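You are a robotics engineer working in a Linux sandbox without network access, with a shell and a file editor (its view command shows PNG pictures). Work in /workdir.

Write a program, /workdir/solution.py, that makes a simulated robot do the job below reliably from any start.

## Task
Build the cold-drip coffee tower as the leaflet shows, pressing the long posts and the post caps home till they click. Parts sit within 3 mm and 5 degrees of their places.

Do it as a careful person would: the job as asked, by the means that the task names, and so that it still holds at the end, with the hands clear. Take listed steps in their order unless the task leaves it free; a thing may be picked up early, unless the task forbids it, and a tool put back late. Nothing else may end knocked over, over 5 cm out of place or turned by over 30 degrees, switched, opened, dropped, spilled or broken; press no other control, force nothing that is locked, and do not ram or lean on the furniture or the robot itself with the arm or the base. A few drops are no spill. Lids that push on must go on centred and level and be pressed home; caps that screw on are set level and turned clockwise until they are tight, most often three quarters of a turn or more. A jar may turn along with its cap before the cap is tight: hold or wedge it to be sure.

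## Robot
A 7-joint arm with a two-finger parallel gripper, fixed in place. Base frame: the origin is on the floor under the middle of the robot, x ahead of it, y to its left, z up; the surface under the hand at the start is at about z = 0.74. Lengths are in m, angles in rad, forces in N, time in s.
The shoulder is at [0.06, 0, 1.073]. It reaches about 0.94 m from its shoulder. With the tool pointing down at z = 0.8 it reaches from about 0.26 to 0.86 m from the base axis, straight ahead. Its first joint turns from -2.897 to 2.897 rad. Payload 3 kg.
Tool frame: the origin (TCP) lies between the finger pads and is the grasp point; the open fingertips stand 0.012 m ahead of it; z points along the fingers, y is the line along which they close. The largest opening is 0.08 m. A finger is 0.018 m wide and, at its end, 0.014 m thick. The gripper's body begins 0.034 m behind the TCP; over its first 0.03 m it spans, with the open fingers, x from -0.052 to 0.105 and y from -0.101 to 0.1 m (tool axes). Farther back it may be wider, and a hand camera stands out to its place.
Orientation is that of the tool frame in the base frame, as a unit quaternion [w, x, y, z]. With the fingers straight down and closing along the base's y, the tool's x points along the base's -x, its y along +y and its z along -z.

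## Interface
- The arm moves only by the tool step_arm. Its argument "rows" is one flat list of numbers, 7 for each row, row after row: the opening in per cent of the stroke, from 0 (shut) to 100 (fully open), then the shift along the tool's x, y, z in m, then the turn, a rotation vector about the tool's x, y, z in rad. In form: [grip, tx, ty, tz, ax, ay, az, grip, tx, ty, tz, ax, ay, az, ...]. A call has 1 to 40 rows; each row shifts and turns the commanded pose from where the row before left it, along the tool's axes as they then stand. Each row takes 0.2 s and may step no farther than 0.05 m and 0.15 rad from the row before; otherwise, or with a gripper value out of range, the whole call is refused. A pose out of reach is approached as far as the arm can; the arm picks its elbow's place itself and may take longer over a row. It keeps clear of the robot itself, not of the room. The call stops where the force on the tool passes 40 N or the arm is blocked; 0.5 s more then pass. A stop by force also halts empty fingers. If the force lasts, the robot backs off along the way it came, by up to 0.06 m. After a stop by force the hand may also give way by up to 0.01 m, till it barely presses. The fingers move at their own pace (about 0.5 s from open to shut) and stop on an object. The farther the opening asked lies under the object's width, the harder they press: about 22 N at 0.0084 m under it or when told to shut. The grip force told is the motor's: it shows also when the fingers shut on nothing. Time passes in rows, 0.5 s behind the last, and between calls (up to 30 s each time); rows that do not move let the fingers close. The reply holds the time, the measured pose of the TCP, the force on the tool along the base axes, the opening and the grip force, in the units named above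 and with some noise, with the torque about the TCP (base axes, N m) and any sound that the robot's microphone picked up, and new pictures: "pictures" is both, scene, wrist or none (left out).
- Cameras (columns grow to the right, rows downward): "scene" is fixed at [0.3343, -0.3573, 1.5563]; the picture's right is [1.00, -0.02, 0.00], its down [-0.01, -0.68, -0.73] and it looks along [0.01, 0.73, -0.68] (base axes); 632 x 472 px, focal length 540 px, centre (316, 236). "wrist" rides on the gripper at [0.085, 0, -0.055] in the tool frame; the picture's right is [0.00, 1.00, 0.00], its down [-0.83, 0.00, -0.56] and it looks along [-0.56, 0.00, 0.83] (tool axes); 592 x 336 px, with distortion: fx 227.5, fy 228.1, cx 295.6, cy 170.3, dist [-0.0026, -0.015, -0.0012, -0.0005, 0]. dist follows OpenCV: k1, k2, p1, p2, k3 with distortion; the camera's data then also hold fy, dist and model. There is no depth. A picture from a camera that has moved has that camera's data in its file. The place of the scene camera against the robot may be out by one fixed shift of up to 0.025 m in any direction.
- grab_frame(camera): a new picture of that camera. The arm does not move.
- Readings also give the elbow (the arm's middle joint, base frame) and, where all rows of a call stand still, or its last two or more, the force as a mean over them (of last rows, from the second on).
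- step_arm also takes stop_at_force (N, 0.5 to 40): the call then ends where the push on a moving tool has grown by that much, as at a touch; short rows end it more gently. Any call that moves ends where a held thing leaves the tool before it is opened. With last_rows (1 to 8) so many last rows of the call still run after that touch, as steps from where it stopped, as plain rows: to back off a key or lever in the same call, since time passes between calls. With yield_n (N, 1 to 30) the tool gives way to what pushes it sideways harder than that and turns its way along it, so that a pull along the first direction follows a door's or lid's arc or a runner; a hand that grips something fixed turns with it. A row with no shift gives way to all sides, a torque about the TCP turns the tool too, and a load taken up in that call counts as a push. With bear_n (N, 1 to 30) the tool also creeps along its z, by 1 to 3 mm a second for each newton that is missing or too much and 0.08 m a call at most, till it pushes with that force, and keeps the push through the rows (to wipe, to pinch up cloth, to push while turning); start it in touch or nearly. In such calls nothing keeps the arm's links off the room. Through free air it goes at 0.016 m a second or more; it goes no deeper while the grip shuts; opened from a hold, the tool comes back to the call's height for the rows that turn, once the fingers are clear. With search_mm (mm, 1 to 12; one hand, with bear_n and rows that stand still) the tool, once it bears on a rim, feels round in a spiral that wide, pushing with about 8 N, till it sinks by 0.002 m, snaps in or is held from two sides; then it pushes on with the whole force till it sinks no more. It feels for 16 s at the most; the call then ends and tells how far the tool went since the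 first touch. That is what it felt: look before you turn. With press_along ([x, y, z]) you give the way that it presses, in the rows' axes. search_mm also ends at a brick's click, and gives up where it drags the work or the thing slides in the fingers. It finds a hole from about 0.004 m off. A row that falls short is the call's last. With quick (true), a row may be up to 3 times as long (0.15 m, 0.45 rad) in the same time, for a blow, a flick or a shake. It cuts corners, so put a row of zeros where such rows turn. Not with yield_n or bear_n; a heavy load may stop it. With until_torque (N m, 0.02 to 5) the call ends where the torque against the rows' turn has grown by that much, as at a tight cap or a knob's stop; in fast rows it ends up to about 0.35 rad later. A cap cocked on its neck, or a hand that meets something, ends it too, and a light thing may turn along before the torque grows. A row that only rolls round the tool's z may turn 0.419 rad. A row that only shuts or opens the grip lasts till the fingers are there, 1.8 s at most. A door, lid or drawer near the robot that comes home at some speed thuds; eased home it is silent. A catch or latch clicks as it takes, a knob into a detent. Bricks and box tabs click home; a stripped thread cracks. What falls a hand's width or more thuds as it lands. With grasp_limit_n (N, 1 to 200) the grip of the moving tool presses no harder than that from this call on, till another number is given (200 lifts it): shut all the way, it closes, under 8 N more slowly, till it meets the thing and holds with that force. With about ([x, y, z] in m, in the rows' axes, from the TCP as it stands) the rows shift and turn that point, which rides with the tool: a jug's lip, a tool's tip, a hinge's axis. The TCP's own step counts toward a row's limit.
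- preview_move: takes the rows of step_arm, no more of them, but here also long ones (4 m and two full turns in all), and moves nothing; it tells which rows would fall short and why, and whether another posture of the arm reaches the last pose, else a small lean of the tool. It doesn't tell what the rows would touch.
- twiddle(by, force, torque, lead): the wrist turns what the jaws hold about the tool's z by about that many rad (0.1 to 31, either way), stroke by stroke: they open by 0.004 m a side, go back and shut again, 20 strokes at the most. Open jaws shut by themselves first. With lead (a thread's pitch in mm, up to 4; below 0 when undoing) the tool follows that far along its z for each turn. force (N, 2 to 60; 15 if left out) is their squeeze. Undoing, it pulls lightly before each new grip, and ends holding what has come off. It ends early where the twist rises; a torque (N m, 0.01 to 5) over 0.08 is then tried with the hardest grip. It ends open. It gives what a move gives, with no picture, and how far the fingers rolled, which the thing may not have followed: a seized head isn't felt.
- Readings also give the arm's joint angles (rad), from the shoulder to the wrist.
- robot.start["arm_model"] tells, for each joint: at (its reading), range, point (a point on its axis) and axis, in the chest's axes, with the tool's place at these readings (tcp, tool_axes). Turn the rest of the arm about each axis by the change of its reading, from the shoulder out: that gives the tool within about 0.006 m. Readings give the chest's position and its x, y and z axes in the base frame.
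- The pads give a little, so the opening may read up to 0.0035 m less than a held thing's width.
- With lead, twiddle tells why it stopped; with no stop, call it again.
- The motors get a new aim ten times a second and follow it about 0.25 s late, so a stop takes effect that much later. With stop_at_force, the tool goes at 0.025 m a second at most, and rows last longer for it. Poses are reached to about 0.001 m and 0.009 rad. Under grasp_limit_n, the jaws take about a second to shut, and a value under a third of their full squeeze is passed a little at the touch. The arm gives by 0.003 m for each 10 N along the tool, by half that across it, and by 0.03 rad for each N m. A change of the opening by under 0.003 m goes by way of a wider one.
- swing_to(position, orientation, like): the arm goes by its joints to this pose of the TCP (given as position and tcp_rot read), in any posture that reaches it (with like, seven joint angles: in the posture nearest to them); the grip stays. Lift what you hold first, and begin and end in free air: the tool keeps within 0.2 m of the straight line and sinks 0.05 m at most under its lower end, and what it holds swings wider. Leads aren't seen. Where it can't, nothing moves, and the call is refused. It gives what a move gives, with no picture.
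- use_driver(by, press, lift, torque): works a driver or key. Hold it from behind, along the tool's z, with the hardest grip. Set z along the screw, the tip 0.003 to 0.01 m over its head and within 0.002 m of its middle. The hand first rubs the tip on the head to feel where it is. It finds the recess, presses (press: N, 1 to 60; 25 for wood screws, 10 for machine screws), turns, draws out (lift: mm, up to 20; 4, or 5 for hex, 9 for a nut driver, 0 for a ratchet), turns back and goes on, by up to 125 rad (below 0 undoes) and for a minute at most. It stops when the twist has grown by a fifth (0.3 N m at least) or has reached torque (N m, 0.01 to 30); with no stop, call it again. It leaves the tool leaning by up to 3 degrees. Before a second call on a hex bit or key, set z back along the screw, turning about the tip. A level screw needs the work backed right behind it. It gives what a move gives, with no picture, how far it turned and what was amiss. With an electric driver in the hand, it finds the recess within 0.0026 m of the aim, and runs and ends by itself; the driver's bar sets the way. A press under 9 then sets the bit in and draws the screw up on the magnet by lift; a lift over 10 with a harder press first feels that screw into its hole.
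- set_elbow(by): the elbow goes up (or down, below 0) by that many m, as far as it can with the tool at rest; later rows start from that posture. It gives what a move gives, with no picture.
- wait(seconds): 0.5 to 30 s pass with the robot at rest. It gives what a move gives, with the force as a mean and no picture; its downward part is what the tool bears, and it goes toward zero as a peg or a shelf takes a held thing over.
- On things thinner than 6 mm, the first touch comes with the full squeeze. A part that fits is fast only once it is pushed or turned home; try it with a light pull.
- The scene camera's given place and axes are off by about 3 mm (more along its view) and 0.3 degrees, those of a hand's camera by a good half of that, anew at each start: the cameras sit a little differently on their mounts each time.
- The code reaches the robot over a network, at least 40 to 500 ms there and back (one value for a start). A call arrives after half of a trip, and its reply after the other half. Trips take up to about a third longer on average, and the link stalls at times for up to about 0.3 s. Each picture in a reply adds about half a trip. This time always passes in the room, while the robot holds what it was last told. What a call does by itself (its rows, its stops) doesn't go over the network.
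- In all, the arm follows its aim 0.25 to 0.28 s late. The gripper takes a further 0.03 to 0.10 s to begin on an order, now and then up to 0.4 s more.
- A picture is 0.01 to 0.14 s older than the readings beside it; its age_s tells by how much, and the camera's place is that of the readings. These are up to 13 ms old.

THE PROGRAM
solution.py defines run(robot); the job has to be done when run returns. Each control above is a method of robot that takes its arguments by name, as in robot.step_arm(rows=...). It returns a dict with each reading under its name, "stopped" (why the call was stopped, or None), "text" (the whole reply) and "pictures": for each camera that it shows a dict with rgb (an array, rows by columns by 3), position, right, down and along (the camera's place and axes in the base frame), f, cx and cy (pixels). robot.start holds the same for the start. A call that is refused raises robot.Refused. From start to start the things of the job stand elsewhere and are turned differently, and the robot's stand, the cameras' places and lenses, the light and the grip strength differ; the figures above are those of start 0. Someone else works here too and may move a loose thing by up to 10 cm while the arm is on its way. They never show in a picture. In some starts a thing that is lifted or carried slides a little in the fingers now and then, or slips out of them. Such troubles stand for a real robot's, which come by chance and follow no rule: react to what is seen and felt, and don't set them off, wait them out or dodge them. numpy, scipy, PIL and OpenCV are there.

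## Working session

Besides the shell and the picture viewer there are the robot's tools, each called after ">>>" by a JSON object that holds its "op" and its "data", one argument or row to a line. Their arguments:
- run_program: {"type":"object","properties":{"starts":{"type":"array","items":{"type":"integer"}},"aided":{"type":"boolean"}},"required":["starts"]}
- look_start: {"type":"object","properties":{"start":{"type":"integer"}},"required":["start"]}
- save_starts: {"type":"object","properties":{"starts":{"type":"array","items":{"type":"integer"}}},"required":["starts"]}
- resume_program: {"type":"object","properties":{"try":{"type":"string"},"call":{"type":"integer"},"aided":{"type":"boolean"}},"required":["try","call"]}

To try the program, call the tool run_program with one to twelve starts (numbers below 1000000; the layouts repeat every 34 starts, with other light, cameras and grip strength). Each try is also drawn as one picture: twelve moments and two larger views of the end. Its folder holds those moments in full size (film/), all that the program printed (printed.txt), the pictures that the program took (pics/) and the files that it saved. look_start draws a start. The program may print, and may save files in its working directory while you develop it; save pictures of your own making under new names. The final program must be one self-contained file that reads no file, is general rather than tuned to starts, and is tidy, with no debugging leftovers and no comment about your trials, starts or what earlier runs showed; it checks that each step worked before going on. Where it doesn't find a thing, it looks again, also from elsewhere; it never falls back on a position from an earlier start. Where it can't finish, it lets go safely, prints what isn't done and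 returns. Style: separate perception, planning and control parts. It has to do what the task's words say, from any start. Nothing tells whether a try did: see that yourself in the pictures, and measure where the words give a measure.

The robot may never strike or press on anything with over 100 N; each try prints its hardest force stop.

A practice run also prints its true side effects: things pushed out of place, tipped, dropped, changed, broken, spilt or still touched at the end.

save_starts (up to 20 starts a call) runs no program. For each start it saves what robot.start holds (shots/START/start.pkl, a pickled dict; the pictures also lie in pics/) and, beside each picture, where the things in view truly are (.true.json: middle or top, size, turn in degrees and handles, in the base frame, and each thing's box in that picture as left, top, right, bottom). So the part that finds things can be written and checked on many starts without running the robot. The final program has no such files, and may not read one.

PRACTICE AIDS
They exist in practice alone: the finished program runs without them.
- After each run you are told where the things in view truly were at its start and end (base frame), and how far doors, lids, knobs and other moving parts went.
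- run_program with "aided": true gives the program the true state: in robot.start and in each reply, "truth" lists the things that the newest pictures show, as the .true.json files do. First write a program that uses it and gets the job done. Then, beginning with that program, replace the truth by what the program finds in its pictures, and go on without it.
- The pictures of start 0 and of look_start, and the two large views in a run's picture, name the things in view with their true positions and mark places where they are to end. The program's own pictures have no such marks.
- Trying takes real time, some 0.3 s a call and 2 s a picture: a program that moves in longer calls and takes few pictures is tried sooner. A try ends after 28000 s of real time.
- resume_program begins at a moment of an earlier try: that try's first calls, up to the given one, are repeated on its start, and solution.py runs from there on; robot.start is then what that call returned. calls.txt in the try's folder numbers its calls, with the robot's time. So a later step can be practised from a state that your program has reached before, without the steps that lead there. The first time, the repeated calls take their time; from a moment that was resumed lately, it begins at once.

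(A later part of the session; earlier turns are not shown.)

>>> {"op": "run_program", "data": {
  "starts": [0]
}}

```text
start 0: the program ran to its end; ended at 47 s after 42 calls; force stops 0; side effects: none; picture: runs/006_start0/film.png
truly, at the start (base frame, m): tower base middle [0.413, 0.434, 0.751], turned -43.0 degrees; short post middle [0.544, 0.336, 0.822], turned -32.0 degrees; short post middle [0.591, 0.306, 0.822], turned -32.0 degrees; short post middle [0.639, 0.276, 0.822], turned -32.0 degrees; round shelf middle [0.289, 0.687, 0.746], turned -44.0 degrees; round shelf middle [-0.057, 0.729, 0.746], turned 21.0 degrees; glass carafe middle [0.512, 0.233, 0.792], turned 8.0 degrees; funnel lid middle [0.278, 0.376, 0.75], turned 48.0 degrees; grounds cylinder middle [0.467, 0.107, 0.777], turned 148.0 degrees; filter disc middle [0.129, 0.574, 0.769], turned -62.0 degrees; shower lid middle [0.042, 0.499, 0.749], turned -53.0 degrees; water flask middle [0.643, 0.104, 0.792], turned 35.0 degrees; flask lid middle [0.2, 0.827, 0.75], turned 119.0 degrees; valve needle middle [0.683, 0.247, 0.807], turned -32.0 degrees; long post middle [0.589, 0.373, 0.839], turned -32.0 degrees; post cap middle [0.222, 0.403, 0.751], turned 125.0 degrees
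truly, at the end (base frame, m): tower base middle [0.413, 0.434, 0.751], turned -43.0 degrees; short post middle [0.544, 0.336, 0.822], turned -32.0 degrees; short post middle [0.591, 0.306, 0.822], turned -32.0 degrees; short post middle [0.639, 0.276, 0.822], turned -32.0 degrees; round shelf middle [-0.057, 0.729, 0.746], turned 21.0 degrees; glass carafe middle [0.512, 0.233, 0.792], turned 8.0 degrees; funnel lid middle [0.278, 0.376, 0.75], turned 48.0 degrees; grounds cylinder middle [0.467, 0.107, 0.777], turned 148.0 degrees; shower lid middle [0.042, 0.499, 0.749], turned -53.0 degrees; water flask middle [0.643, 0.104, 0.792], turned 35.0 degrees; flask lid middle [0.2, 0.827, 0.75], turned 119.0 degrees; valve needle middle [0.683, 0.247, 0.807], turned -32.0 degrees; long post middle [0.589, 0.373, 0.839], turned -32.0 degrees; long post middle [0.64, 0.341, 0.839], turned -32.0 degrees; post cap middle [0.318, 0.22, 0.751], turned -180.0 degrees; long post middle [0.691, 0.309, 0.839], turned -32.0 degrees
first [-0.4  0.7 -0.2] [ 2.  1. -3.] 3.3 [0.2 1.  0.5]
zero [ 0.8  0.5 -0.2] [ 2.  1. -3.] 4.8 [-0.6 -0.6  0.6]
zero [ 0.8  0.4 -0.3] [ 2.  1. -5.] 5.6 [ 0.2  0.1 -0.5]
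zero [ 0.8  0.4 -0.3] [ 2.  1. -5.] 6.3 [ 0.   1.7 -0.2]
wait [ 0.8  0.5 -0.2] [ 2.  1. -5.] 7.9 [ 0.  -0.4 -0.3]
y+.3 [ 0.8  0.4 -0.3] [ 2.  1. -5.] 8.7 [-0.4  0.3  0.1]
y+.3 [-0.5  0.5 -0.6] [ 2.  1. -5.] 9.4 [-0.3  0.2  0.3]
y+.3 [-0.4  0.5 -0.6] [ 2.  1. -5.] 10.2 [-0.1 -0.7 -0.3]
y+.3 [-0.4  0.4 -0.6] [ 2.  1. -5.] 10.9 [ 0.9 -0.1  0.5]
y+.3 [-0.4  0.4 -0.6] [ 2.  1. -5.] 11.7 [-0.5 -0.1  0.7]
y+.3 [-1.4  1.6 -0.3] [ 2.  1. -5.] 12.5 [ 0.8  0.5 -0.5]
y-.3 [-1.4  1.6 -0.4] [ 2.  1. -5.] 13.3 [-0.1  0.3  0.3]
y-.3 [-1.4  1.6 -0.4] [ 2.  1. -5.] 14.0 [-0.1  0.4  0.1]
y-.3 [-0.5  0.6 -0.4] [ 2.  1. -5.] 14.8 [-0.5  0.1  0.1]
y-.3 [-0.5  0.6 -0.4] [ 2.  1. -5.] 15.6 [ 0.3 -0.1 -0.2]
y-.3 [-0.5  0.6 -0.4] [ 2.  1. -5.] 16.3 [ 0.7 -0.3 -0.5]
y-.3 [-0.5  0.6 -0.4] [ 2.  1. -5.] 17.1 [-0.4 -0.2 -0.4]
corr [ 0.7 -0.9  0.9] [1. 3. 6.] 17.9 [0.2 0.9 0.1]
corr [-0.3  0.2 -0.5] [-3. -3. -1.] 18.6 [-0.4 -0.1 -1.1]
corr [-0.3  0.1 -0.6] [-3. -3.  1.] 19.4 [1.1 0.1 0.3]
corr [ 1.  -0.1  0.4] [6. 7. 1.] 20.2 [0.  0.3 0. ]
corr [-0.4  0.   0.4] [-3. -3.  1.] 21.0 [ 0.  -0.2  0.6]
z+3 [-0.5  0.3 -2.8] [-3. -3.  1.] 21.7 [0.3 0.  0. ]
z+3 [-0.4  0.6 -5.8] [-3. -3.  1.] 22.5 [ 0.   0.  -0.6]
z+3 [-0.5  0.4 -9. ] [-3. -3.  1.] 23.3 [ 0.7 -0.3  0.8]
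z+3 [ -0.4   0.4 -12.2] [-3. -3.  1.] 24.1 [ 0.3 -0.2 -0.1]
z-6 [-0.5  0.5 -5.2] [-3. -3.  1.] 25.7 [0.2 0.7 0.1]
z-6 [-0.6 -0.4  0.1] [-3. -3.  1.] 27.2 [-0.1 -0.3 -0.4]
{'stopped': None, 'text': 'would fall short: row 1 (row 1: the arm is stretched; short by 0.133 m and 0.0 rad; no clear posture reaches the last pose from here)', 'would fall short': 'row 1 (row 1: the arm is stretched; short by 0.133 m and 0.0 rad; no clear posture reaches the last pose from here)', 'pictures': {}}
dict_keys(['stopped', 'text', 't', 'position', 'tcp_rot', 'contact_force', 'mean force', 'torque', 'grip_width', 'gripper_force', 'joint angles', 'elbow', "joints allow a turn about the tool's z of", 'chest position', 'chest axes', 'pictures'])
0 [ 0.000208 -0.000478 -0.000798] [ 0.035 -0.885  0.096  2.545 -0.674  1.581  0.138]
1 [-1.92e-04  1.22e-04  2.00e-06] [-0.194 -0.923  0.237  2.562 -0.562  1.48   1.588]
2 [-1.92e-04 -7.80e-05  2.02e-04] [ 0.918 -0.993 -0.401  2.475 -0.976  2.059 -2.635]
3 [8.00e-06 3.22e-04 5.02e-04] [-0.173 -0.918  0.227  2.559 -0.576  1.491 -1.539]
```

```bash
cd /workdir; python3 - <<'E'
import sys; sys.path.insert(0,'/workdir/dev')
from lib0 import *
ims=[]
for k in range(4):
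    c=pickle.load(open(f'runs/006_start0/hand{k}.pkl','rb'))
    # rectify onto the tool plane through the TCP facing the camera, 0.4 mm per px
    R=c['R'];p=c['tcp']; ax=R[:,0] if k%2==0 else R[:,1]
    a,b=np.meshgrid(np.arange(-.13,.13,.0004),np.arange(-.16,.03,.0004))
    P=p+a[...,None]*ax+b[...,None]*R[:,2]-c['position']
    u=P@c['right']/(P@c['along'])*c['f']+c['cx'];v=P@c['down']/(P@c['along'])*c['f']+c['cy']
    im=cv2.remap(cv2.cvtColor(c['rgb'],cv2.COLOR_RGB2BGR),u.astype('f'),v.astype('f'),cv2.INTER_CUBIC)
    o=im.copy()
    for x in range(-120,130,20): cv2.line(o,(int((x+130)/.4),0),(int((x+130)/.4),999),(0,0,255),1); cv2.putText(im,str(x),(int((x+130)/.4),470),0,.35,(0,255,255))
    for z in range(-160,30,20): cv2.line(o,(0,int((z+160)/.4)),(999,int((z+160)/.4)),(0,0,255),1); cv2.putText(im,str(z),(0,int((z+160)/.4)),0,.35,(0,255,255))
    ims.append(cv2.addWeighted(im,.75,o,.25,0))
cv2.imwrite('view/a.png',np.vstack([np.hstack(ims[:2]),np.hstack(ims[2:])]))
E
```

```text
(no output)
```

View /workdir/view/a.png

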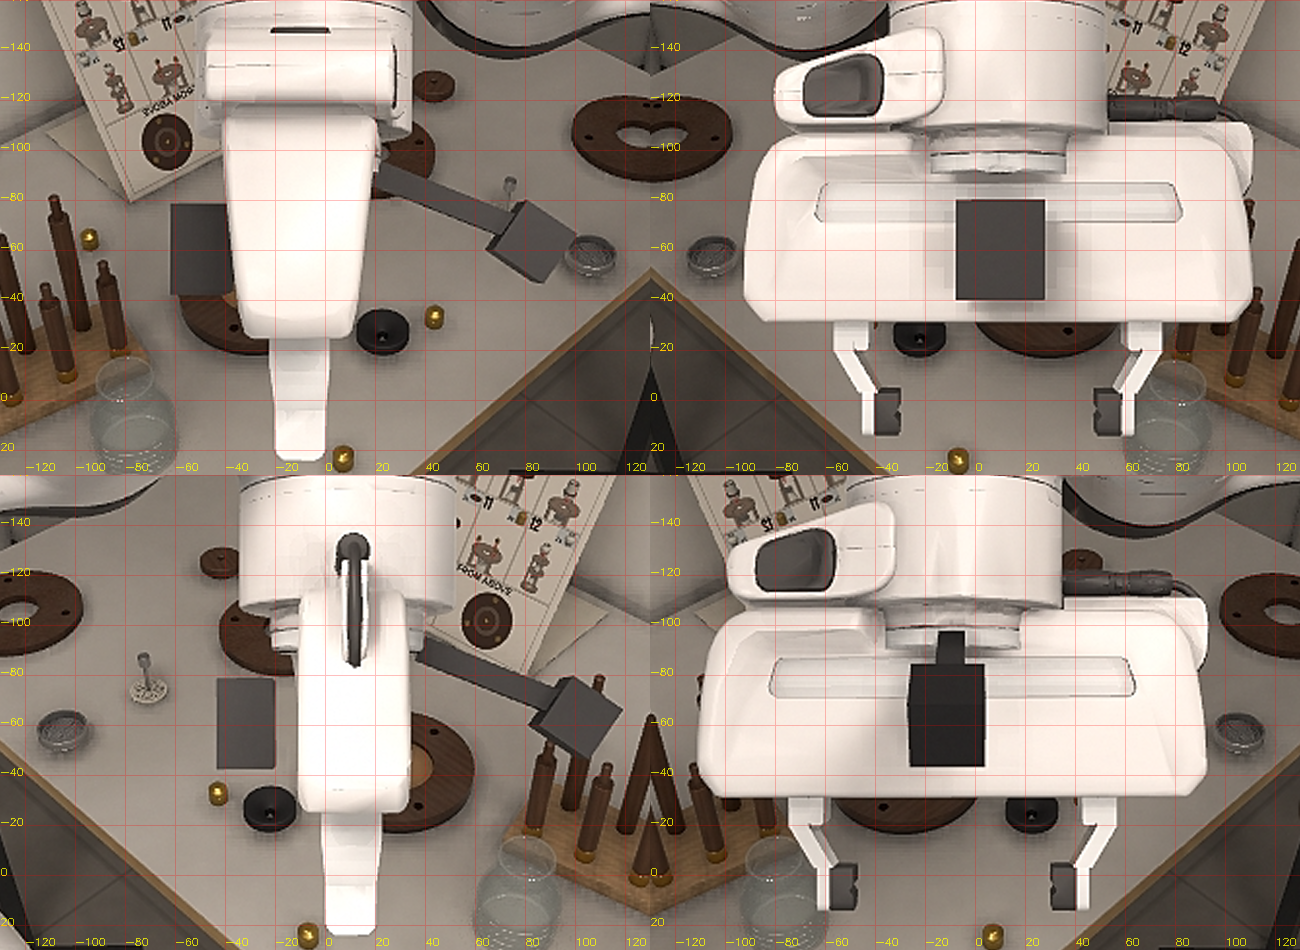

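```bash
cd /workdir; cat > dev/lib1.py <<'E'
import numpy as np, cv2, pickle, time
from scipy.spatial.transform import Rotation as Rot
def qR(q): return Rot.from_quat([q[1],q[2],q[3],q[0]]).as_matrix()
def Rq(R):
    q=Rot.from_matrix(R).as_quat(); return [float(q[3]),float(q[0]),float(q[1]),float(q[2])]
def Rz(a): return Rot.from_rotvec([0,0,a]).as_matrix()
def rv(v): return Rot.from_rotvec(v).as_matrix()
def lg(R): return Rot.from_matrix(R).as_rotvec()
DOWN=np.diag([-1.,1,-1]); UP=np.array([0,0,1.])
def down(yaw,pitch=0.):
    return Rz(yaw)@rv([0,-pitch,0])@DOWN
def azim(p): return np.arctan2(p[1],p[0]-.06)
CAMP=np.array([0.085,0,-0.055])
class Arm:
    def __init__(s,robot):
        s.r=robot; s.grip=100; s.take(robot.start); s.sync(); s.n=0
        if s.w<0.078: s.grip=0
    def sync(s): s.cp=s.p.copy(); s.cR=s.R.copy()
    def take(s,d):
        s.d=d; s.p=np.array(d['position']); s.R=qR(d['tcp_rot']); s.f=np.array(d.get('mean force',d['contact_force'])); s.w=d['grip_width']; s.q=np.array(d['joint angles'])
        return d
    def rows(s,p,R,step=0.045,astep=0.14):
        dv=lg(s.cR.T@R); dp=np.array(p)-s.cp
        n=max(1,int(np.ceil(max(np.linalg.norm(dp)/step,np.linalg.norm(dv)/astep)-1e-6)))
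        out=[];Rc=s.cR
        for i in range(n):
            out.append([s.grip,*(Rc.T@dp/n),*(dv/n)]); Rc=Rc@rv(dv/n)
        s.cp=np.array(p,float); s.cR=R
        return out
    def send(s,rows,**kw):
        for i in range(0,len(rows),40):
            d=s.take(s.r.step_arm(rows=[float(x) for r in rows[i:i+40] for x in r],**kw))
            ex=[l for l in d['text'].split('\n') if l.split(':')[0] not in('t','position','tcp_rot','contact_force','mean force','torque','grip_width','gripper_force','joint angles','elbow',"joints allow a turn about the tool's z of",'chest position','chest axes')]
            if ex: print('   >>',ex)
            if d['stopped']: s.sync(); break
        if 'bear_n' in kw or 'yield_n' in kw or np.linalg.norm(s.p-s.cp)>0.012: s.sync()
        return d
    def go(s,p,R=None,step=0.045,still=0,**kw):
        return s.send(s.rows(p,s.cR if R is None else R,step)+[[s.grip,0,0,0,0,0,0]]*still,**kw)
    def jaw(s,g,**kw):
        s.grip=g
        return s.send([[g,0,0,0,0,0,0]],**kw)
    def swing(s,p,R,**kw):
        s.take(s.r.swing_to(position=[float(v) for v in p],orientation=Rq(R),**kw)); s.cp=np.array(p,float); s.cR=R
    def err(s): return ((s.p-s.cp)*1e3).round(1),(lg(s.R@s.cR.T)*1e3).round(0)
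    def rep(s,tag): print(tag,'p',s.p,'err',*s.err(),'F',s.f,'T',s.d['torque'],'w',s.w,s.d['gripper_force'],'t',s.d['t'])
    def pic(s,name,cam='wrist'):
        d=s.r.grab_frame(camera=cam); p=d['pictures'][cam]
        p=dict(p,tcp=s.p,R=s.R,w=s.w,truth=d.get('truth'))
        pickle.dump(p,open(name+'.pkl','wb'))
        return p
E
cat dev/lib1.py > solution.py; cat >> solution.py <<'E'
def run(robot):
    A=Arm(robot)
    c=robot.start['pictures']['scene']
    Rc=np.array([c['right'],c['down'],c['along']]).T
    T={'long':(.589,.373,.921,.08),'short':(.544,.336,.875,.055),'needle':(.683,.247,.862,.055),'cap':(.222,.403,.757,0),'funnel':(.278,.376,.762,0),'shower':(.042,.499,.761,0),'filter':(.129,.574,.794,.02),'cyl':(.467,.107,.812,.03),'carafe':(.512,.233,.842,.045),'flask':(.643,.104,.842,.045),'lid':(.2,.827,.762,0)}
    for k,t in T.items():
        mid=t[3]; t=np.array(t[:3]); R=down(azim(t)-(.3 if k in('cap','funnel') else 0))
        A.grip=45 if k in('long','short','needle','cap','filter') else 100; g0=A.grip
        A.go([t[0],t[1],1.05],R); A.rep(k+' above')
        A.go(t+UP*.03); A.rep(' pre');  A.go(t,step=.008); A.rep(' at')
        A.jaw(0); A.rep(' shut')
        if A.w<.003: A.jaw(100); A.go([t[0],t[1],1.05]); continue
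        A.go(t+UP*.04,step=.01,still=4); A.rep(' lifted'); A.pic(k+'_w')
        A.go([t[0],t[1],1.2]); q0=A.q.copy()
        for j,ang in enumerate((0,.6)):
            y=np.array([-1.,0,0]);z=np.array([0,np.cos(ang),-np.sin(ang)]);Rt=Rc@np.array([np.cross(y,z),y,z]).T
            pt=c['position']+(.2+mid*.9)*c['along']-Rt[:,2]*mid+[0.01,0,0]
            try:
                if j==0: A.swing(pt+.1*c['along'],Rt)
                A.go(pt,Rt); A.pic(f'{k}_s{j}','scene')
            except robot.Refused as e: print(k,e)
        A.go(A.cp+.1*c['along'])
        A.swing([t[0],t[1],1.2],R,like=[float(x) for x in q0])
        A.go(t+UP*.04); A.go(t+UP*.0005,step=.008,stop_at_force=5); A.rep(' back'); A.jaw(g0); A.go([t[0],t[1],1.05])
E
```

```text
(no output)
```

>>> {"op": "run_program", "data": {
  "starts": [0]
}}

```text
start 0: the program ran to its end; ended at 272 s after 174 calls; force stops 0; side effects: none; picture: runs/007_start0/film.png
truly, at the start (base frame, m): tower base middle [0.413, 0.434, 0.751], turned -43.0 degrees; short post middle [0.544, 0.336, 0.822], turned -32.0 degrees; short post middle [0.591, 0.306, 0.822], turned -32.0 degrees; short post middle [0.639, 0.276, 0.822], turned -32.0 degrees; round shelf middle [0.289, 0.687, 0.746], turned -44.0 degrees; round shelf middle [-0.057, 0.729, 0.746], turned 21.0 degrees; glass carafe middle [0.512, 0.233, 0.792], turned 8.0 degrees; funnel lid middle [0.278, 0.376, 0.75], turned 48.0 degrees; grounds cylinder middle [0.467, 0.107, 0.777], turned 148.0 degrees; filter disc middle [0.129, 0.574, 0.769], turned -62.0 degrees; shower lid middle [0.042, 0.499, 0.749], turned -53.0 degrees; water flask middle [0.643, 0.104, 0.792], turned 35.0 degrees; flask lid middle [0.2, 0.827,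 0.75], turned 119.0 degrees; valve needle middle [0.683, 0.247, 0.807], turned -32.0 degrees; long post middle [0.589, 0.373, 0.839], turned -32.0 degrees; post cap middle [0.222, 0.403, 0.751], turned 125.0 degrees
truly, at the end (base frame, m): tower base middle [0.413, 0.434, 0.751], turned -43.0 degrees; short post middle [0.545, 0.336, 0.822], turned -30.0 degrees; short post middle [0.591, 0.306, 0.822], turned -32.0 degrees; short post middle [0.639, 0.276, 0.822], turned -32.0 degrees; round shelf middle [0.289, 0.687, 0.746], turned -44.0 degrees; round shelf middle [-0.057, 0.729, 0.746], turned 21.0 degrees; glass carafe middle [0.533, 0.245, 0.792], turned 5.0 degrees; funnel lid middle [0.225, 0.329, 0.75], turned 32.0 degrees; grounds cylinder middle [0.467, 0.107, 0.777], turned 148.0 degrees; filter disc middle [0.13, 0.574, 0.769], turned -61.0 degrees; shower lid middle [0.041, 0.5, 0.749], turned -54.0 degrees; water flask middle [0.66, 0.107, 0.792], turned 33.0 degrees; flask lid middle [0.2, 0.827, 0.75], turned 119.0 degrees; valve needle middle [0.683, 0.246, 0.807], turned -34.0 degrees; long post middle [0.59, 0.374, 0.839], turned -32.0 degrees; post cap middle [0.221, 0.402, 0.751], turned 125.0 degrees
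  5.] F [0.7 0.1 0.6] T [0.01, 0.0, -0.02] w 0.08 0.1 t 209.7
 shut p [0.5116 0.2321 0.8412] err [-0.4 -0.9 -0.8] [-0.  2.  5.] F [-0.13 -0.12  0.08] T [0.05, 0.06, -0.01] w 0.0512 22.2 t 211.2
 lifted p [0.5128 0.2336 0.8811] err [ 0.8  0.6 -0.9] [-0.  2.  5.] F [-0.15  0.1  -1.1 ] T [0.02, 0.02, 0.01] w 0.0512 21.9 t 213.4
   >> ["stopped in row 5: the force on the tool changed by as much as was asked; the commanded pose now lies on the row's line, as far along as the tool got"]
 back p [0.5128 0.2329 0.8469] err [0. 0. 0.] [0. 0. 0.] F [ 0.8 -0.7 -2. ] T [-0.01, 0.05, 0.01] w 0.0508 21.6 t 230.0
flask above p [0.6411 0.1036 1.0522] err [-1.9 -0.4  2.2] [-4. -0. -0.] F [-0.4  0.4  0.4] T [-0.02, 0.04, -0.01] w 0.08 0.1 t 234.8
 pre p [0.6412 0.1053 0.8723] err [-1.8  1.3  0.3] [-2. -0. -0.] F [-0.6  0.2 -0.1] T [0.01, 0.02, 0.01] w 0.08 0.1 t 237.0
 at p [0.6434 0.105  0.8432] err [0.4 1.  1.2] [-4. -0. -0.] F [0.1 0.1 0.8] T [0.0, 0.0, -0.02] w 0.08 0.0 t 238.4
 shut p [0.6432 0.1045 0.8432] err [0.2 0.5 1.2] [-4.  2. -0.] F [ 0.06 -0.06  0.25] T [0.03, -0.01, 0.0] w 0.0531 22.3 t 239.9
 lifted p [0.6427 0.1037 0.8833] err [-0.3 -0.3  1.3] [-4.  2. -0.] F [-0.04  0.02 -1.91] T [0.01, 0.03, 0.01] w 0.0531 22.0 t 242.0
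   >> ["stopped in row 5: the force on the tool changed by as much as was asked; the commanded pose now lies on the row's line, as far along as the tool got"]
 back p [0.6436 0.1044 0.8465] err [0. 0. 0.] [0. 0. 0.] F [ 0.2  0.6 -0.1] T [0.03, -0.02, 0.02] w 0.0528 22.2 t 259.2
   >> ['out of reach, approached as far as the arm can: row 18 (row 18: the arm is stretched; short by 0.032 m and 0.052 rad)']
lid above p [0.2389 0.7631 1.0475] err [0. 0. 0.] [0. 0. 0.] F [0.2 1.2 0.2] T [-0.01, 0.06, 0.03] w 0.0799 0.1 t 266.4
   >> ['out of reach, approached as far as the arm can: row 3 (row 3: the arm is stretched; short by 0.011 m and 0.0 rad)']
 pre p [0.2234 0.788  0.9329] err [0. 0. 0.] [0. 0. 0.] F [0.3 0.  0.2] T [-0.02, 0.01, 0.04] w 0.0799 0.1 t 267.9
   >> ['out of reach, approached as far as the arm can: row 3 (row 3: the arm is stretched; short by 0.009 m and 0.0 rad)']
 at p [0.2201 0.7897 0.9171] err [0. 0. 0.] [0. 0. 0.] F [-0.2  0.6 -0.5] T [-0.01, -0.01, 0.02] w 0.0799 0.0 t 269.1
 shut p [0.2203 0.79   0.9168] err [ 0.2  0.3 -0.3] [0. 0. 0.] F [ 0.16 -0.06  0.17] T [-0.01, 0.0, 0.01] w 0.0001 17.0 t 270.2
   >> ['out of reach, approached as far as the arm can: row 1 (row 1: the arm is stretched; short by 0.032 m and 0.0 rad)']
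```

```bash
cd /workdir; grep -v ' pre\|above' runs/007_start0/printed.txt | cut -c1-170 | head -50; python3 - <<'E'
import sys; sys.path.insert(0,'/workdir/dev')
from lib1 import *
import os
ims=[]
for k,z0,z1 in [('long',-.02,.19),('short',-.02,.19),('needle',-.02,.19)]:
  for j in range(2):
    c=pickle.load(open(f'runs/007_start0/{k}_s{j}.pkl','rb'))
    R=c['R'];p=c['tcp']; ax=R[:,1]
    a,b=np.meshgrid(np.arange(-.025,.025,.0002),np.arange(z0,z1,.0002))
    P=p+a[...,None]*ax+b[...,None]*R[:,2]-c['position']-[0.01,0,0]
    u=P@c['right']/(P@c['along'])*c['f']+c['cx'];v=P@c['down']/(P@c['along'])*c['f']+c['cy']
    im=cv2.remap(cv2.cvtColor(c['rgb'],cv2.COLOR_RGB2BGR),u.astype('f'),v.astype('f'),cv2.INTER_CUBIC)
    for z in range(-20,190,10): cv2.line(im,(0,int((z+20)/.2)),(40,int((z+20)/.2)),(0,0,255),1); cv2.putText(im,str(z),(0,int((z+20)/.2)),0,.35,(0,255,255))
    ims.append(im)
cv2.imwrite('view/a.png',np.hstack(ims))
E
```

```text
 at p [0.5887 0.3731 0.9206] err [-0.3  0.1 -0.4] [-3.  3. -0.] F [1.1 0.  0.7] T [0.02, -0.02, 0.01] w 0.0355 0.0 t 5.9
 shut p [0.5884 0.3727 0.921 ] err [-0.6 -0.3  0. ] [-1.  2. -0.] F [-0.06  0.08  0.07] T [0.07, -0.02, 0.02] w 0.0092 22.5 t 6.9
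 lifted p [0.589  0.3735 0.9611] err [0.  0.5 0.1] [-1.  2. -0.] F [-0.12  0.08 -0.22] T [-0.01, 0.01, -0.02] w 0.0092 22.0 t 9.0
 back p [0.5888 0.373  0.9215] err [-0.2  0.   0. ] [-1.  4. -2.] F [ 0.3 -0.6 -0.3] T [-0.04, 0.01, 0.02] w 0.0092 22.4 t 24.7
 at p [0.5439 0.3358 0.8742] err [-0.1 -0.2 -0.8] [-1.  2. -4.] F [ 1.  -0.4  0.3] T [0.01, 0.03, -0.01] w 0.0363 0.1 t 30.7
 shut p [0.544  0.3358 0.8743] err [ 0.  -0.2 -0.7] [-1.  2. -4.] F [0.09 0.03 0.18] T [0.03, 0.01, -0.01] w 0.0186 21.7 t 31.7
 lifted p [0.545  0.3359 0.9152] err [ 1.  -0.1  0.2] [-1.  2. -4.] F [-0.24  0.12 -0.23] T [0.01, 0.03, 0.0] w 0.0186 21.8 t 33.9
 back p [0.5449 0.3362 0.8786] err [0.9 0.2 3.1] [-2. -1.  1.] F [-1.8 -0.6  4.3] T [-0.05, 0.13, -0.03] w 0.0094 22.3 t 50.0
 at p [0.6828 0.2482 0.8615] err [-0.2  1.2 -0.5] [0. 0. 1.] F [-0.2  0.1  0.5] T [0.02, 0.0, 0.03] w 0.0355 0.1 t 56.9
 shut p [0.6829 0.2471 0.8614] err [-0.1  0.1 -0.6] [-2. -0.  1.] F [0.03 0.1  0.12] T [0.01, 0.02, -0.01] w 0.0153 21.8 t 57.8
 lifted p [0.6827 0.2477 0.9016] err [-0.3  0.7 -0.4] [0. 0. 1.] F [ 0.02 -0.21 -0.32] T [-0.01, -0.02, 0.0] w 0.0153 21.9 t 60.0
 back p [0.6829 0.247  0.8623] err [-0.1  0.  -0.2] [-4. -1.  3.] F [-0.1  0.4 -1. ] T [0.03, 0.0, 0.0] w 0.0153 22.2 t 76.6
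 at p [0.2228 0.4043 0.757 ] err [0.8 1.3 0. ] [0. 0. 0.] F [0.3 1.2 1.5] T [0.01, 0.01, -0.01] w 0.0363 0.0 t 85.3
 shut p [0.2227 0.4042 0.7569] err [ 0.7  1.2 -0.1] [0. 0. 0.] F [ 0.29  0.01 -0.09] T [0.0, 0.01, -0.02] w 0.0192 22.1 t 86.2
 lifted p [0.2222 0.4033 0.7966] err [ 0.2  0.3 -0.4] [0. 0. 0.] F [-0.26 -0.1  -0.48] T [0.0, 0.0, 0.01] w 0.0192 21.8 t 88.4
 back p [0.2219 0.4031 0.7568] err [-0.1  0.1 -0.7] [-1. -3.  0.] F [ 0.3  0.3 -0.5] T [0.0, 0.02, 0.01] w 0.0192 22.1 t 106.0
 at p [0.2787 0.3763 0.7622] err [0.7 0.3 0.2] [2. 1. 2.] F [-1.1  0.4  0.7] T [-0.02, 0.04, 0.02] w 0.08 0.1 t 113.7
 shut p [0.2785 0.3763 0.7622] err [0.5 0.3 0.2] [2. 1. 2.] F [-0.09  0.22  0.11] T [-0.01, -0.04, 0.02] w 0.0 17.2 t 114.9
 at p [0.042  0.4978 0.7604] err [ 0.  -1.2 -0.6] [0. 0. 1.] F [0.4 0.7 0.6] T [-0.01, -0.02, -0.01] w 0.0802 0.0 t 123.4
 shut p [0.0418 0.4978 0.7602] err [-0.2 -1.2 -0.8] [0. 0. 1.] F [0.12 0.   0.06] T [-0.03, 0.0, 0.0] w 0.0552 22.1 t 124.8
 lifted p [0.0427 0.4984 0.8003] err [ 0.7 -0.6 -0.7] [0. 0. 1.] F [-0.27 -0.12 -0.06] T [0.0, -0.03, 0.01] w 0.0552 21.9 t 127.0
 back p [0.0411 0.4996 0.7623] err [-0.9  0.6  0.8] [-1. -1. -2.] F [ 0.   0.1 -0.5] T [0.01, 0.01, -0.02] w 0.0552 22.2 t 144.0
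 at p [0.1282 0.5739 0.7949] err [-0.8 -0.1  0.9] [ 3. -0. -2.] F [-0.5 -0.4  0.2] T [-0.03, 0.04, 0.03] w 0.0358 0.1 t 152.8
 shut p [0.1282 0.5739 0.7948] err [-0.8 -0.1  0.8] [ 3. -0. -2.] F [-0.05 -0.01 -0.15] T [0.01, 0.03, -0.01] w 0.0131 21.6 t 153.8
 lifted p [0.1283 0.5731 0.834 ] err [-0.7 -0.9 -0. ] [ 3. -0. -2.] F [ 0.04 -0.27  0.01] T [0.0, -0.01, -0.03] w 0.0131 21.6 t 155.9
 back p [0.1288 0.5742 0.7947] err [-0.2  0.2  0.2] [-0. -3.  4.] F [-0.9 -0.8  0.4] T [0.05, -0.01, 0.01] w 0.0131 21.7 t 173.6
 at p [0.4681 0.1065 0.8127] err [ 1.1 -0.5  0.7] [ 2. -2. -0.] F [0.7 0.1 0.8] T [-0.01, -0.04, 0.02] w 0.0798 0.0 t 182.7
 shut p [0.4679 0.1064 0.8126] err [ 0.9 -0.6  0.6] [ 0. -2. -0.] F [-0.2  -0.17 -0.09] T [0.0, -0.02, 0.0] w 0.0541 21.7 t 184.2
 lifted p [0.4667 0.108  0.8513] err [-0.3  1.  -0.7] [ 2. -2. -0.] F [ 0.06 -0.14 -1.22] T [-0.03, 0.01, 0.01] w 0.0541 21.9 t 186.4
 back p [0.4679 0.1071 0.8126] err [0.9 0.1 0.1] [4. 1. 2.] F [-0.2  1.6 -1. ] T [0.01, -0.03, -0.01] w 0.0541 22.4 t 202.9
 at p [0.5116 0.2319 0.8412] err [-0.4 -1.1 -0.8] [-0.  2.  5.] F [0.7 0.1 0.6] T [0.01, 0.0, -0.02] w 0.08 0.1 t 209.7
 shut p [0.5116 0.2321 0.8412] err [-0.4 -0.9 -0.8] [-0.  2.  5.] F [-0.13 -0.12  0.08] T [0.05, 0.06, -0.01] w 0.0512 22.2 t 211.2
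 lifted p [0.5128 0.2336 0.8811] err [ 0.8  0.6 -0.9] [-0.  2.  5.] F [-0.15  0.1  -1.1 ] T [0.02, 0.02, 0.01] w 0.0512 21.9 t 213.4
   >> ["stopped in row 5: the force on the tool changed by as much as was asked; the commanded pose now lies on the row's line, as far along as the tool got"]
 back p [0.5128 0.2329 0.8469] err [0. 0. 0.] [0. 0. 0.] F [ 0.8 -0.7 -2. ] T [-0.01, 0.05, 0.01] w 0.0508 21.6 t 230.0
 at p [0.6434 0.105  0.8432] err [0.4 1.  1.2] [-4. -0. -0.] F [0.1 0.1 0.8] T [0.0, 0.0, -0.02] w 0.08 0.0 t 238.4
 shut p [0.6432 0.1045 0.8432] err [0.2 0.5 1.2] [-4.  2. -0.] F [ 0.06 -0.06  0.25] T [0.03, -0.01, 0.0] w 0.0531 22.3 t 239.9
 lifted p [0.6427 0.1037 0.8833] err [-0.3 -0.3  1.3] [-4.  2. -0.] F [-0.04  0.02 -1.91] T [0.01, 0.03, 0.01] w 0.0531 22.0 t 242.0
   >> ["stopped in row 5: the force on the tool changed by as much as was asked; the commanded pose now lies on the row's line, as far along as the tool got"]
 back p [0.6436 0.1044 0.8465] err [0. 0. 0.] [0. 0. 0.] F [ 0.2  0.6 -0.1] T [0.03, -0.02, 0.02] w 0.0528 22.2 t 259.2
   >> ['out of reach, approached as far as the arm can: row 18 (row 18: the arm is stretched; short by 0.032 m and 0.052 rad)']
   >> ['out of reach, approached as far as the arm can: row 3 (row 3: the arm is stretched; short by 0.011 m and 0.0 rad)']
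   >> ['out of reach, approached as far as the arm can: row 3 (row 3: the arm is stretched; short by 0.009 m and 0.0 rad)']
 at p [0.2201 0.7897 0.9171] err [0. 0. 0.] [0. 0. 0.] F [-0.2  0.6 -0.5] T [-0.01, -0.01, 0.02] w 0.0799 0.0 t 269.1
 shut p [0.2203 0.79   0.9168] err [ 0.2  0.3 -0.3] [0. 0. 0.] F [ 0.16 -0.06  0.17] T [-0.01, 0.0, 0.01] w 0.0001 17.0 t 270.2
   >> ['out of reach, approached as far as the arm can: row 1 (row 1: the arm is stretched; short by 0.032 m and 0.0 rad)']
```

View /workdir/view/a.png

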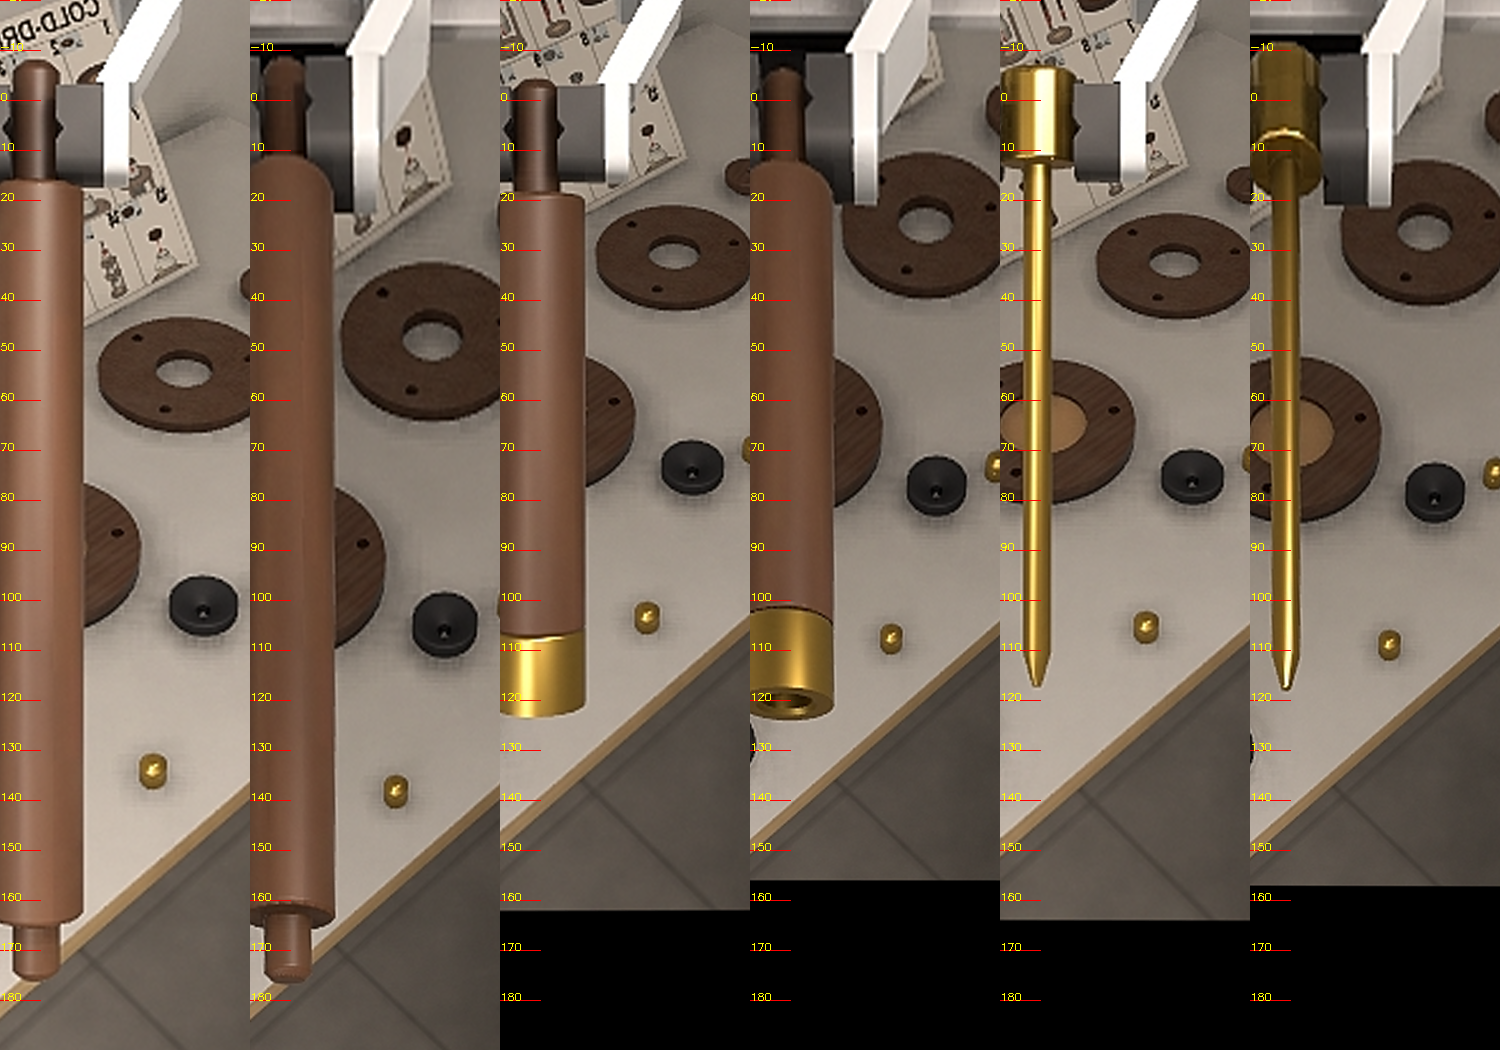

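```bash
cd /workdir; python3 - <<'E'
import sys; sys.path.insert(0,'/workdir/dev')
from lib1 import *
import os
rows=[]
for j in range(2):
  ims=[]
  for k,z0,z1,hw in [('cap',-.01,.115,.015),('shower',-.01,.115,.033),('filter',-.01,.115,.026),('cyl',-.01,.115,.037),('carafe',-.01,.115,.043),('flask',-.01,.115,.05)]:
    c=pickle.load(open(f'runs/007_start0/{k}_s{j}.pkl','rb'))
    R=c['R'];p=c['tcp']; ax=R[:,1]
    a,b=np.meshgrid(np.arange(-hw,hw,.00025),np.arange(z0,z1,.00025))
    P=p+a[...,None]*ax+b[...,None]*R[:,2]-c['position']+[0.008,0,0]
    u=P@c['right']/(P@c['along'])*c['f']+c['cx'];v=P@c['down']/(P@c['along'])*c['f']+c['cy']
    im=cv2.remap(cv2.cvtColor(c['rgb'],cv2.COLOR_RGB2BGR),u.astype('f'),v.astype('f'),cv2.INTER_CUBIC)
    for z in range(-10,115,10): cv2.line(im,(0,int((z+10)/.25)),(20,int((z+10)/.25)),(0,0,255),1); cv2.putText(im,str(z),(0,int((z+10)/.25)),0,.35,(0,255,255))
    ims.append(im)
  rows.append(np.hstack(ims))
cv2.imwrite('view/a.png',np.vstack(rows))
E
```

```text
(no output)
```

View /workdir/view/a.png

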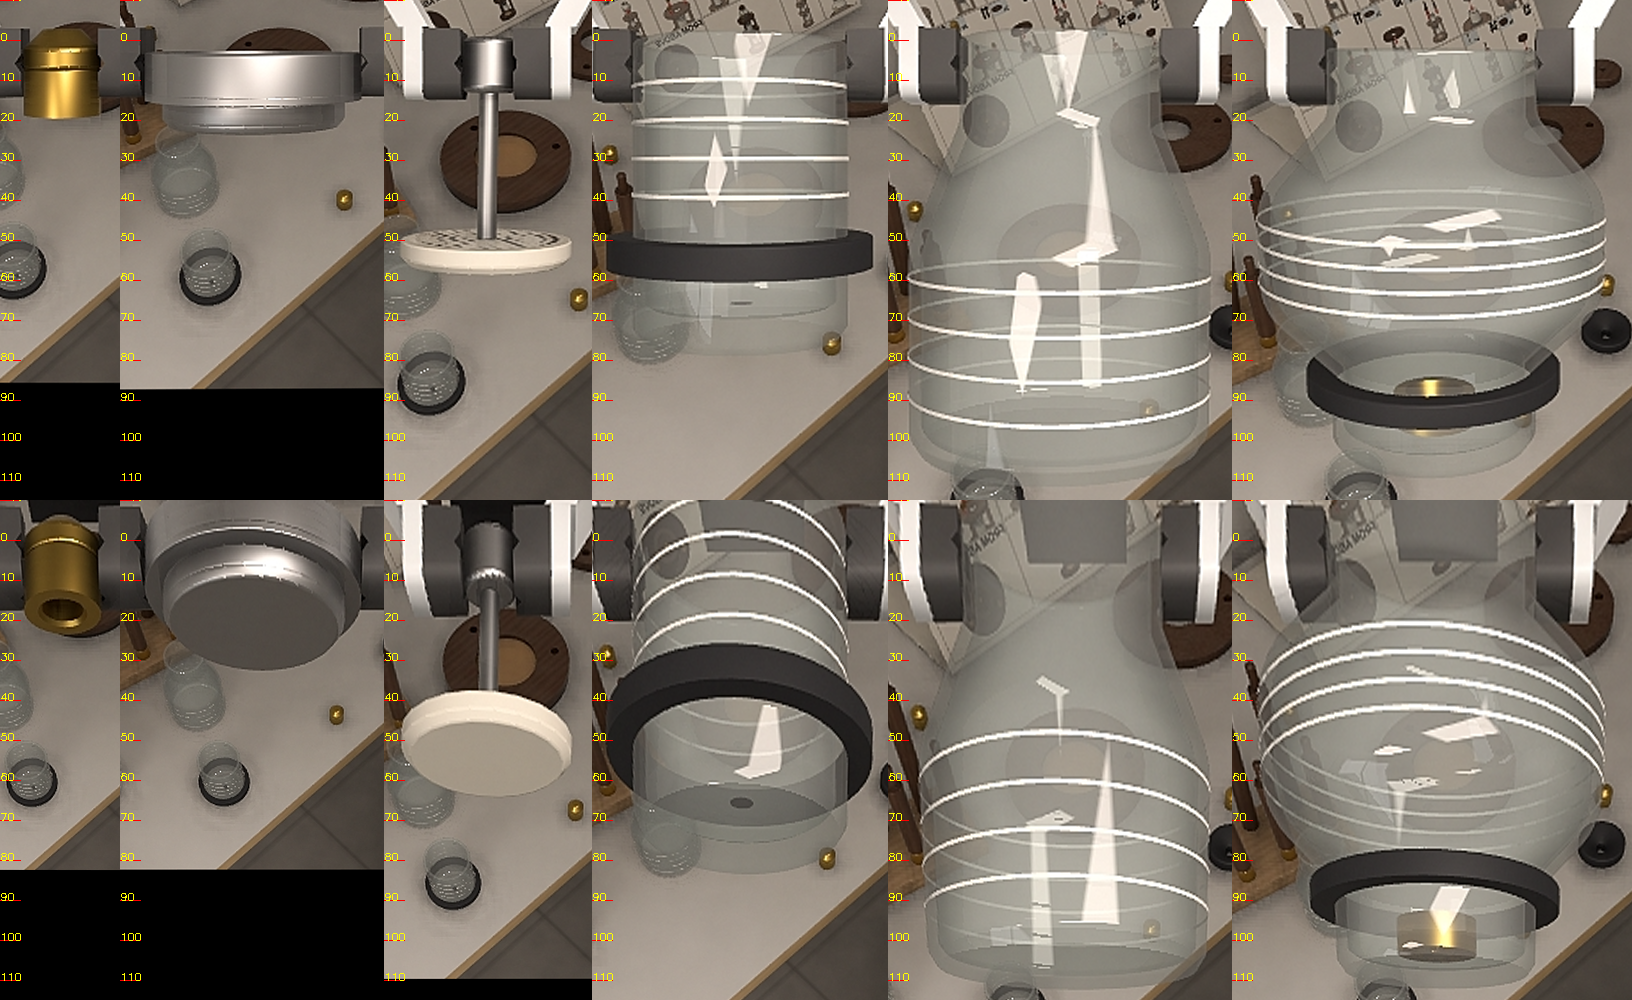

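```bash
cd /workdir; mkdir -p src; cat > src/a_geom.py <<'E'
"""Builds the cold-drip coffee tower in the order of its leaflet.

Sections: geometry, the kit, perception, planning, control, the job.
"""
from dataclasses import dataclass, field

import cv2
import numpy as np
from scipy import ndimage
from scipy.spatial.transform import Rotation

# ============================================================== geometry

MM = 1e-3
DEG = np.pi / 180
UP = np.array([0.0, 0.0, 1.0])


def rotation(vector):
    return cv2.Rodrigues(np.asarray(vector, float))[0]


def turn_of(matrix):
    return Rotation.from_matrix(matrix).as_rotvec()


def unit(v):
    v = np.asarray(v, float)
    return v / np.maximum(np.linalg.norm(v, axis=-1, keepdims=True), 1e-12)


def norm(v):
    return float(np.linalg.norm(v))


def wrap(angle, period=2 * np.pi):
    return (angle + period / 2) % period - period / 2


def heading(angle):
    return np.array([np.cos(angle), np.sin(angle), 0.0])


def swing_between(a, b):
    """The least rotation that takes the unit vector a to b."""
    axis = np.cross(a, b)
    return rotation(unit(axis) * np.arctan2(norm(axis), a @ b))


class Pose:
    """A rigid placement: rotation matrix R and origin p."""

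    def __init__(self, p=(0, 0, 0), R=None):
        self.p = np.array(p, float)
        self.R = np.eye(3) if R is None else np.array(R, float)

    def __matmul__(self, other):
        return Pose(self.R @ other.p + self.p, self.R @ other.R)

    def __call__(self, points):
        return np.asarray(points) @ self.R.T + self.p

    def inverse(self):
        return Pose(-self.R.T @ self.p, self.R.T)

    def shifted(self, by):
        return Pose(self.p + by, self.R)

    def nudged(self, six):
        """Shifted and turned in its own axes."""
        return self @ Pose(six[:3], rotation(six[3:6]))

    @property
    def axis(self):
        return self.R[:, 2]

    @property
    def yaw(self):
        return float(np.arctan2(self.R[1, 0], self.R[0, 0]))

    @property
    def lean(self):
        return float(np.arccos(np.clip(self.R[2, 2], -1, 1)))


def standing(point, yaw=0.0):
    return Pose(point, rotation(UP * yaw))
E
cat > dev/meas.py <<'E'
import sys,pickle; sys.path.insert(0,'/workdir/src')
from a_geom import *
class V:
    def __init__(s,c):
        s.rgb=c['rgb']; s.c=c
        R=np.array([c['right'],c['down'],c['along']]).T; u,_,vt=np.linalg.svd(R)
        s.given=Pose(c['position'],u@vt); s.pose=s.given
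        s.K=np.array([c['f'],c.get('fy',c['f']),c['cx'],c['cy']]); s.d=np.array(c.get('dist',np.zeros(5)))
        s.img=s.rgb.astype('f')
    def proj(s,P,pose=None,K=None):
        q=(pose or s.pose).inverse()(P); x=q[...,0]/q[...,2]; y=q[...,1]/q[...,2]; r=x*x+y*y
        k1,k2,p1,p2,k3=s.d; g=1+r*(k1+r*(k2+r*k3)); K=s.K if K is None else K
        return np.stack([(x*g+2*p1*x*y+p2*(r+2*x*x))*K[0]+K[2],(y*g+p1*(r+2*y*y)+2*p2*x*y)*K[1]+K[3]],-1)
def load(f): return V(pickle.load(open(f,'rb')))
def rect(v,o,ax,ay,a,b,res):
    A,B=np.meshgrid(np.arange(*a,res),np.arange(*b,res))
    uv=v.proj(o+A[...,None]*ax+B[...,None]*ay).astype('f')
    return cv2.remap(v.rgb[...,::-1].copy(),uv[...,0],uv[...,1],cv2.INTER_CUBIC)
E
python3 - <<'E'
import sys; sys.path.insert(0,'/workdir/dev')
from meas import *
X,Y=np.eye(3)[:2]
ims=[]
for n,o in(('base1',(.413,.434,.762)),('shelf1',(.289,.687,.752))):
    v=load(f'runs/005_start0/{n}.pkl'); im=rect(v,np.array(o),X,Y,(-.09,.09),(-.09,.09),.00025)
    im=np.clip((im/255.)**.7*300,0,255).astype('uint8')
    for r in(28,40,65,84): cv2.circle(im,(360,360),r*4,(0,255,0),1)
    ims.append(im)
cv2.imwrite('view/a.png',np.hstack(ims))
E
```

```text
(no output)
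```

View /workdir/view/a.png

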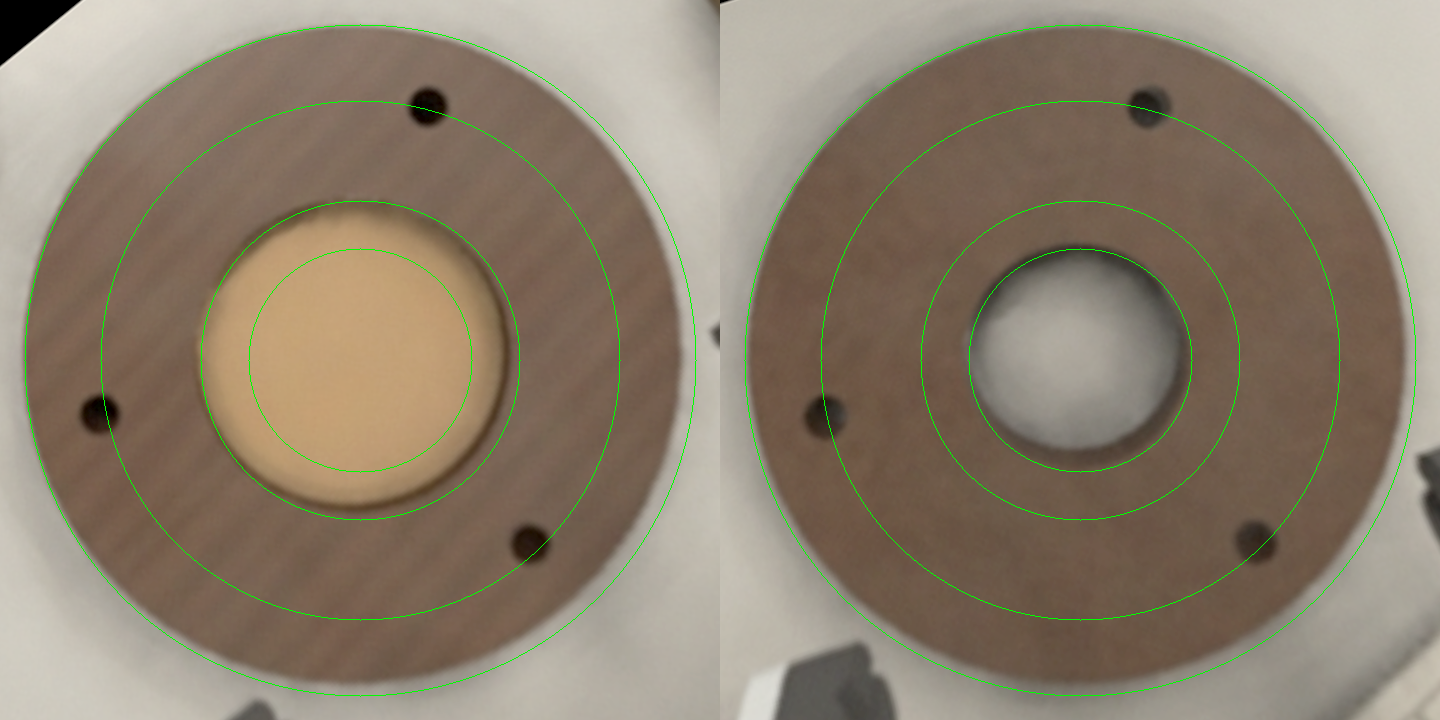

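```bash
cd /workdir; cat dev/lib1.py > solution.py; cat >> solution.py <<'E'
def run(robot):
    A=Arm(robot)
    T={}
    for t in robot.start['truth']['scene'] if isinstance(robot.start['truth'],dict) and 'scene' in robot.start['truth'] else (robot.start['truth']['things'] if isinstance(robot.start['truth'],dict) else robot.start['truth']):
        T.setdefault(t['name'],np.array(t['centre']))
    t=T['tower base']+UP*.011; az=azim(t)
    A.go([A.p[0],A.p[1],1.1]); k=0
    for dy,pi,dist,off in [(0,0,.28,0),(0,-15,.24,0),(0,15,.3,0),(-50,0,.28,0),(-100,0,.28,0),(-100,-15,.24,.1),(50,0,.28,0),(100,0,.28,0),(100,-15,.24,-.1),(0,-20,.24,.15),(0,-20,.24,-.15),(0,0,.4,0)]:
        R=down(az+np.radians(dy),np.radians(pi)); al=R@np.array([-.56,0,.83])
        p=t-al*dist-R@CAMP+R[:,1]*off; p[2]=max(p[2],.96)
        A.go(p,R); A.rep('v'); A.pic(f'cal{k}'); k+=1
    # precision of different last steps
    p=t+UP*.22; R=down(az); rng=np.random.default_rng(0)
    for name,d,step,still in [('long',.04,.045,0),('8',.008,.008,0),('4',.004,.004,0),('2',.002,.002,0),('8x3',.024,.008,0),('8s',.008,.008,2),('16',.016,.016,0)]:
        E=[]
        for i in range(6):
            q=p+rng.normal(size=3)*.02; Rr=R@rv(rng.normal(size=3)*.1)
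            A.go(q+UP*d,Rr); A.go(q,step=step,still=still); E.append(np.r_[A.err()])
        E=np.array(E); print(name,'mean',E.mean(0).round(1),'sd',E.std(0).round(2))
E
```

```text
(no output)
```

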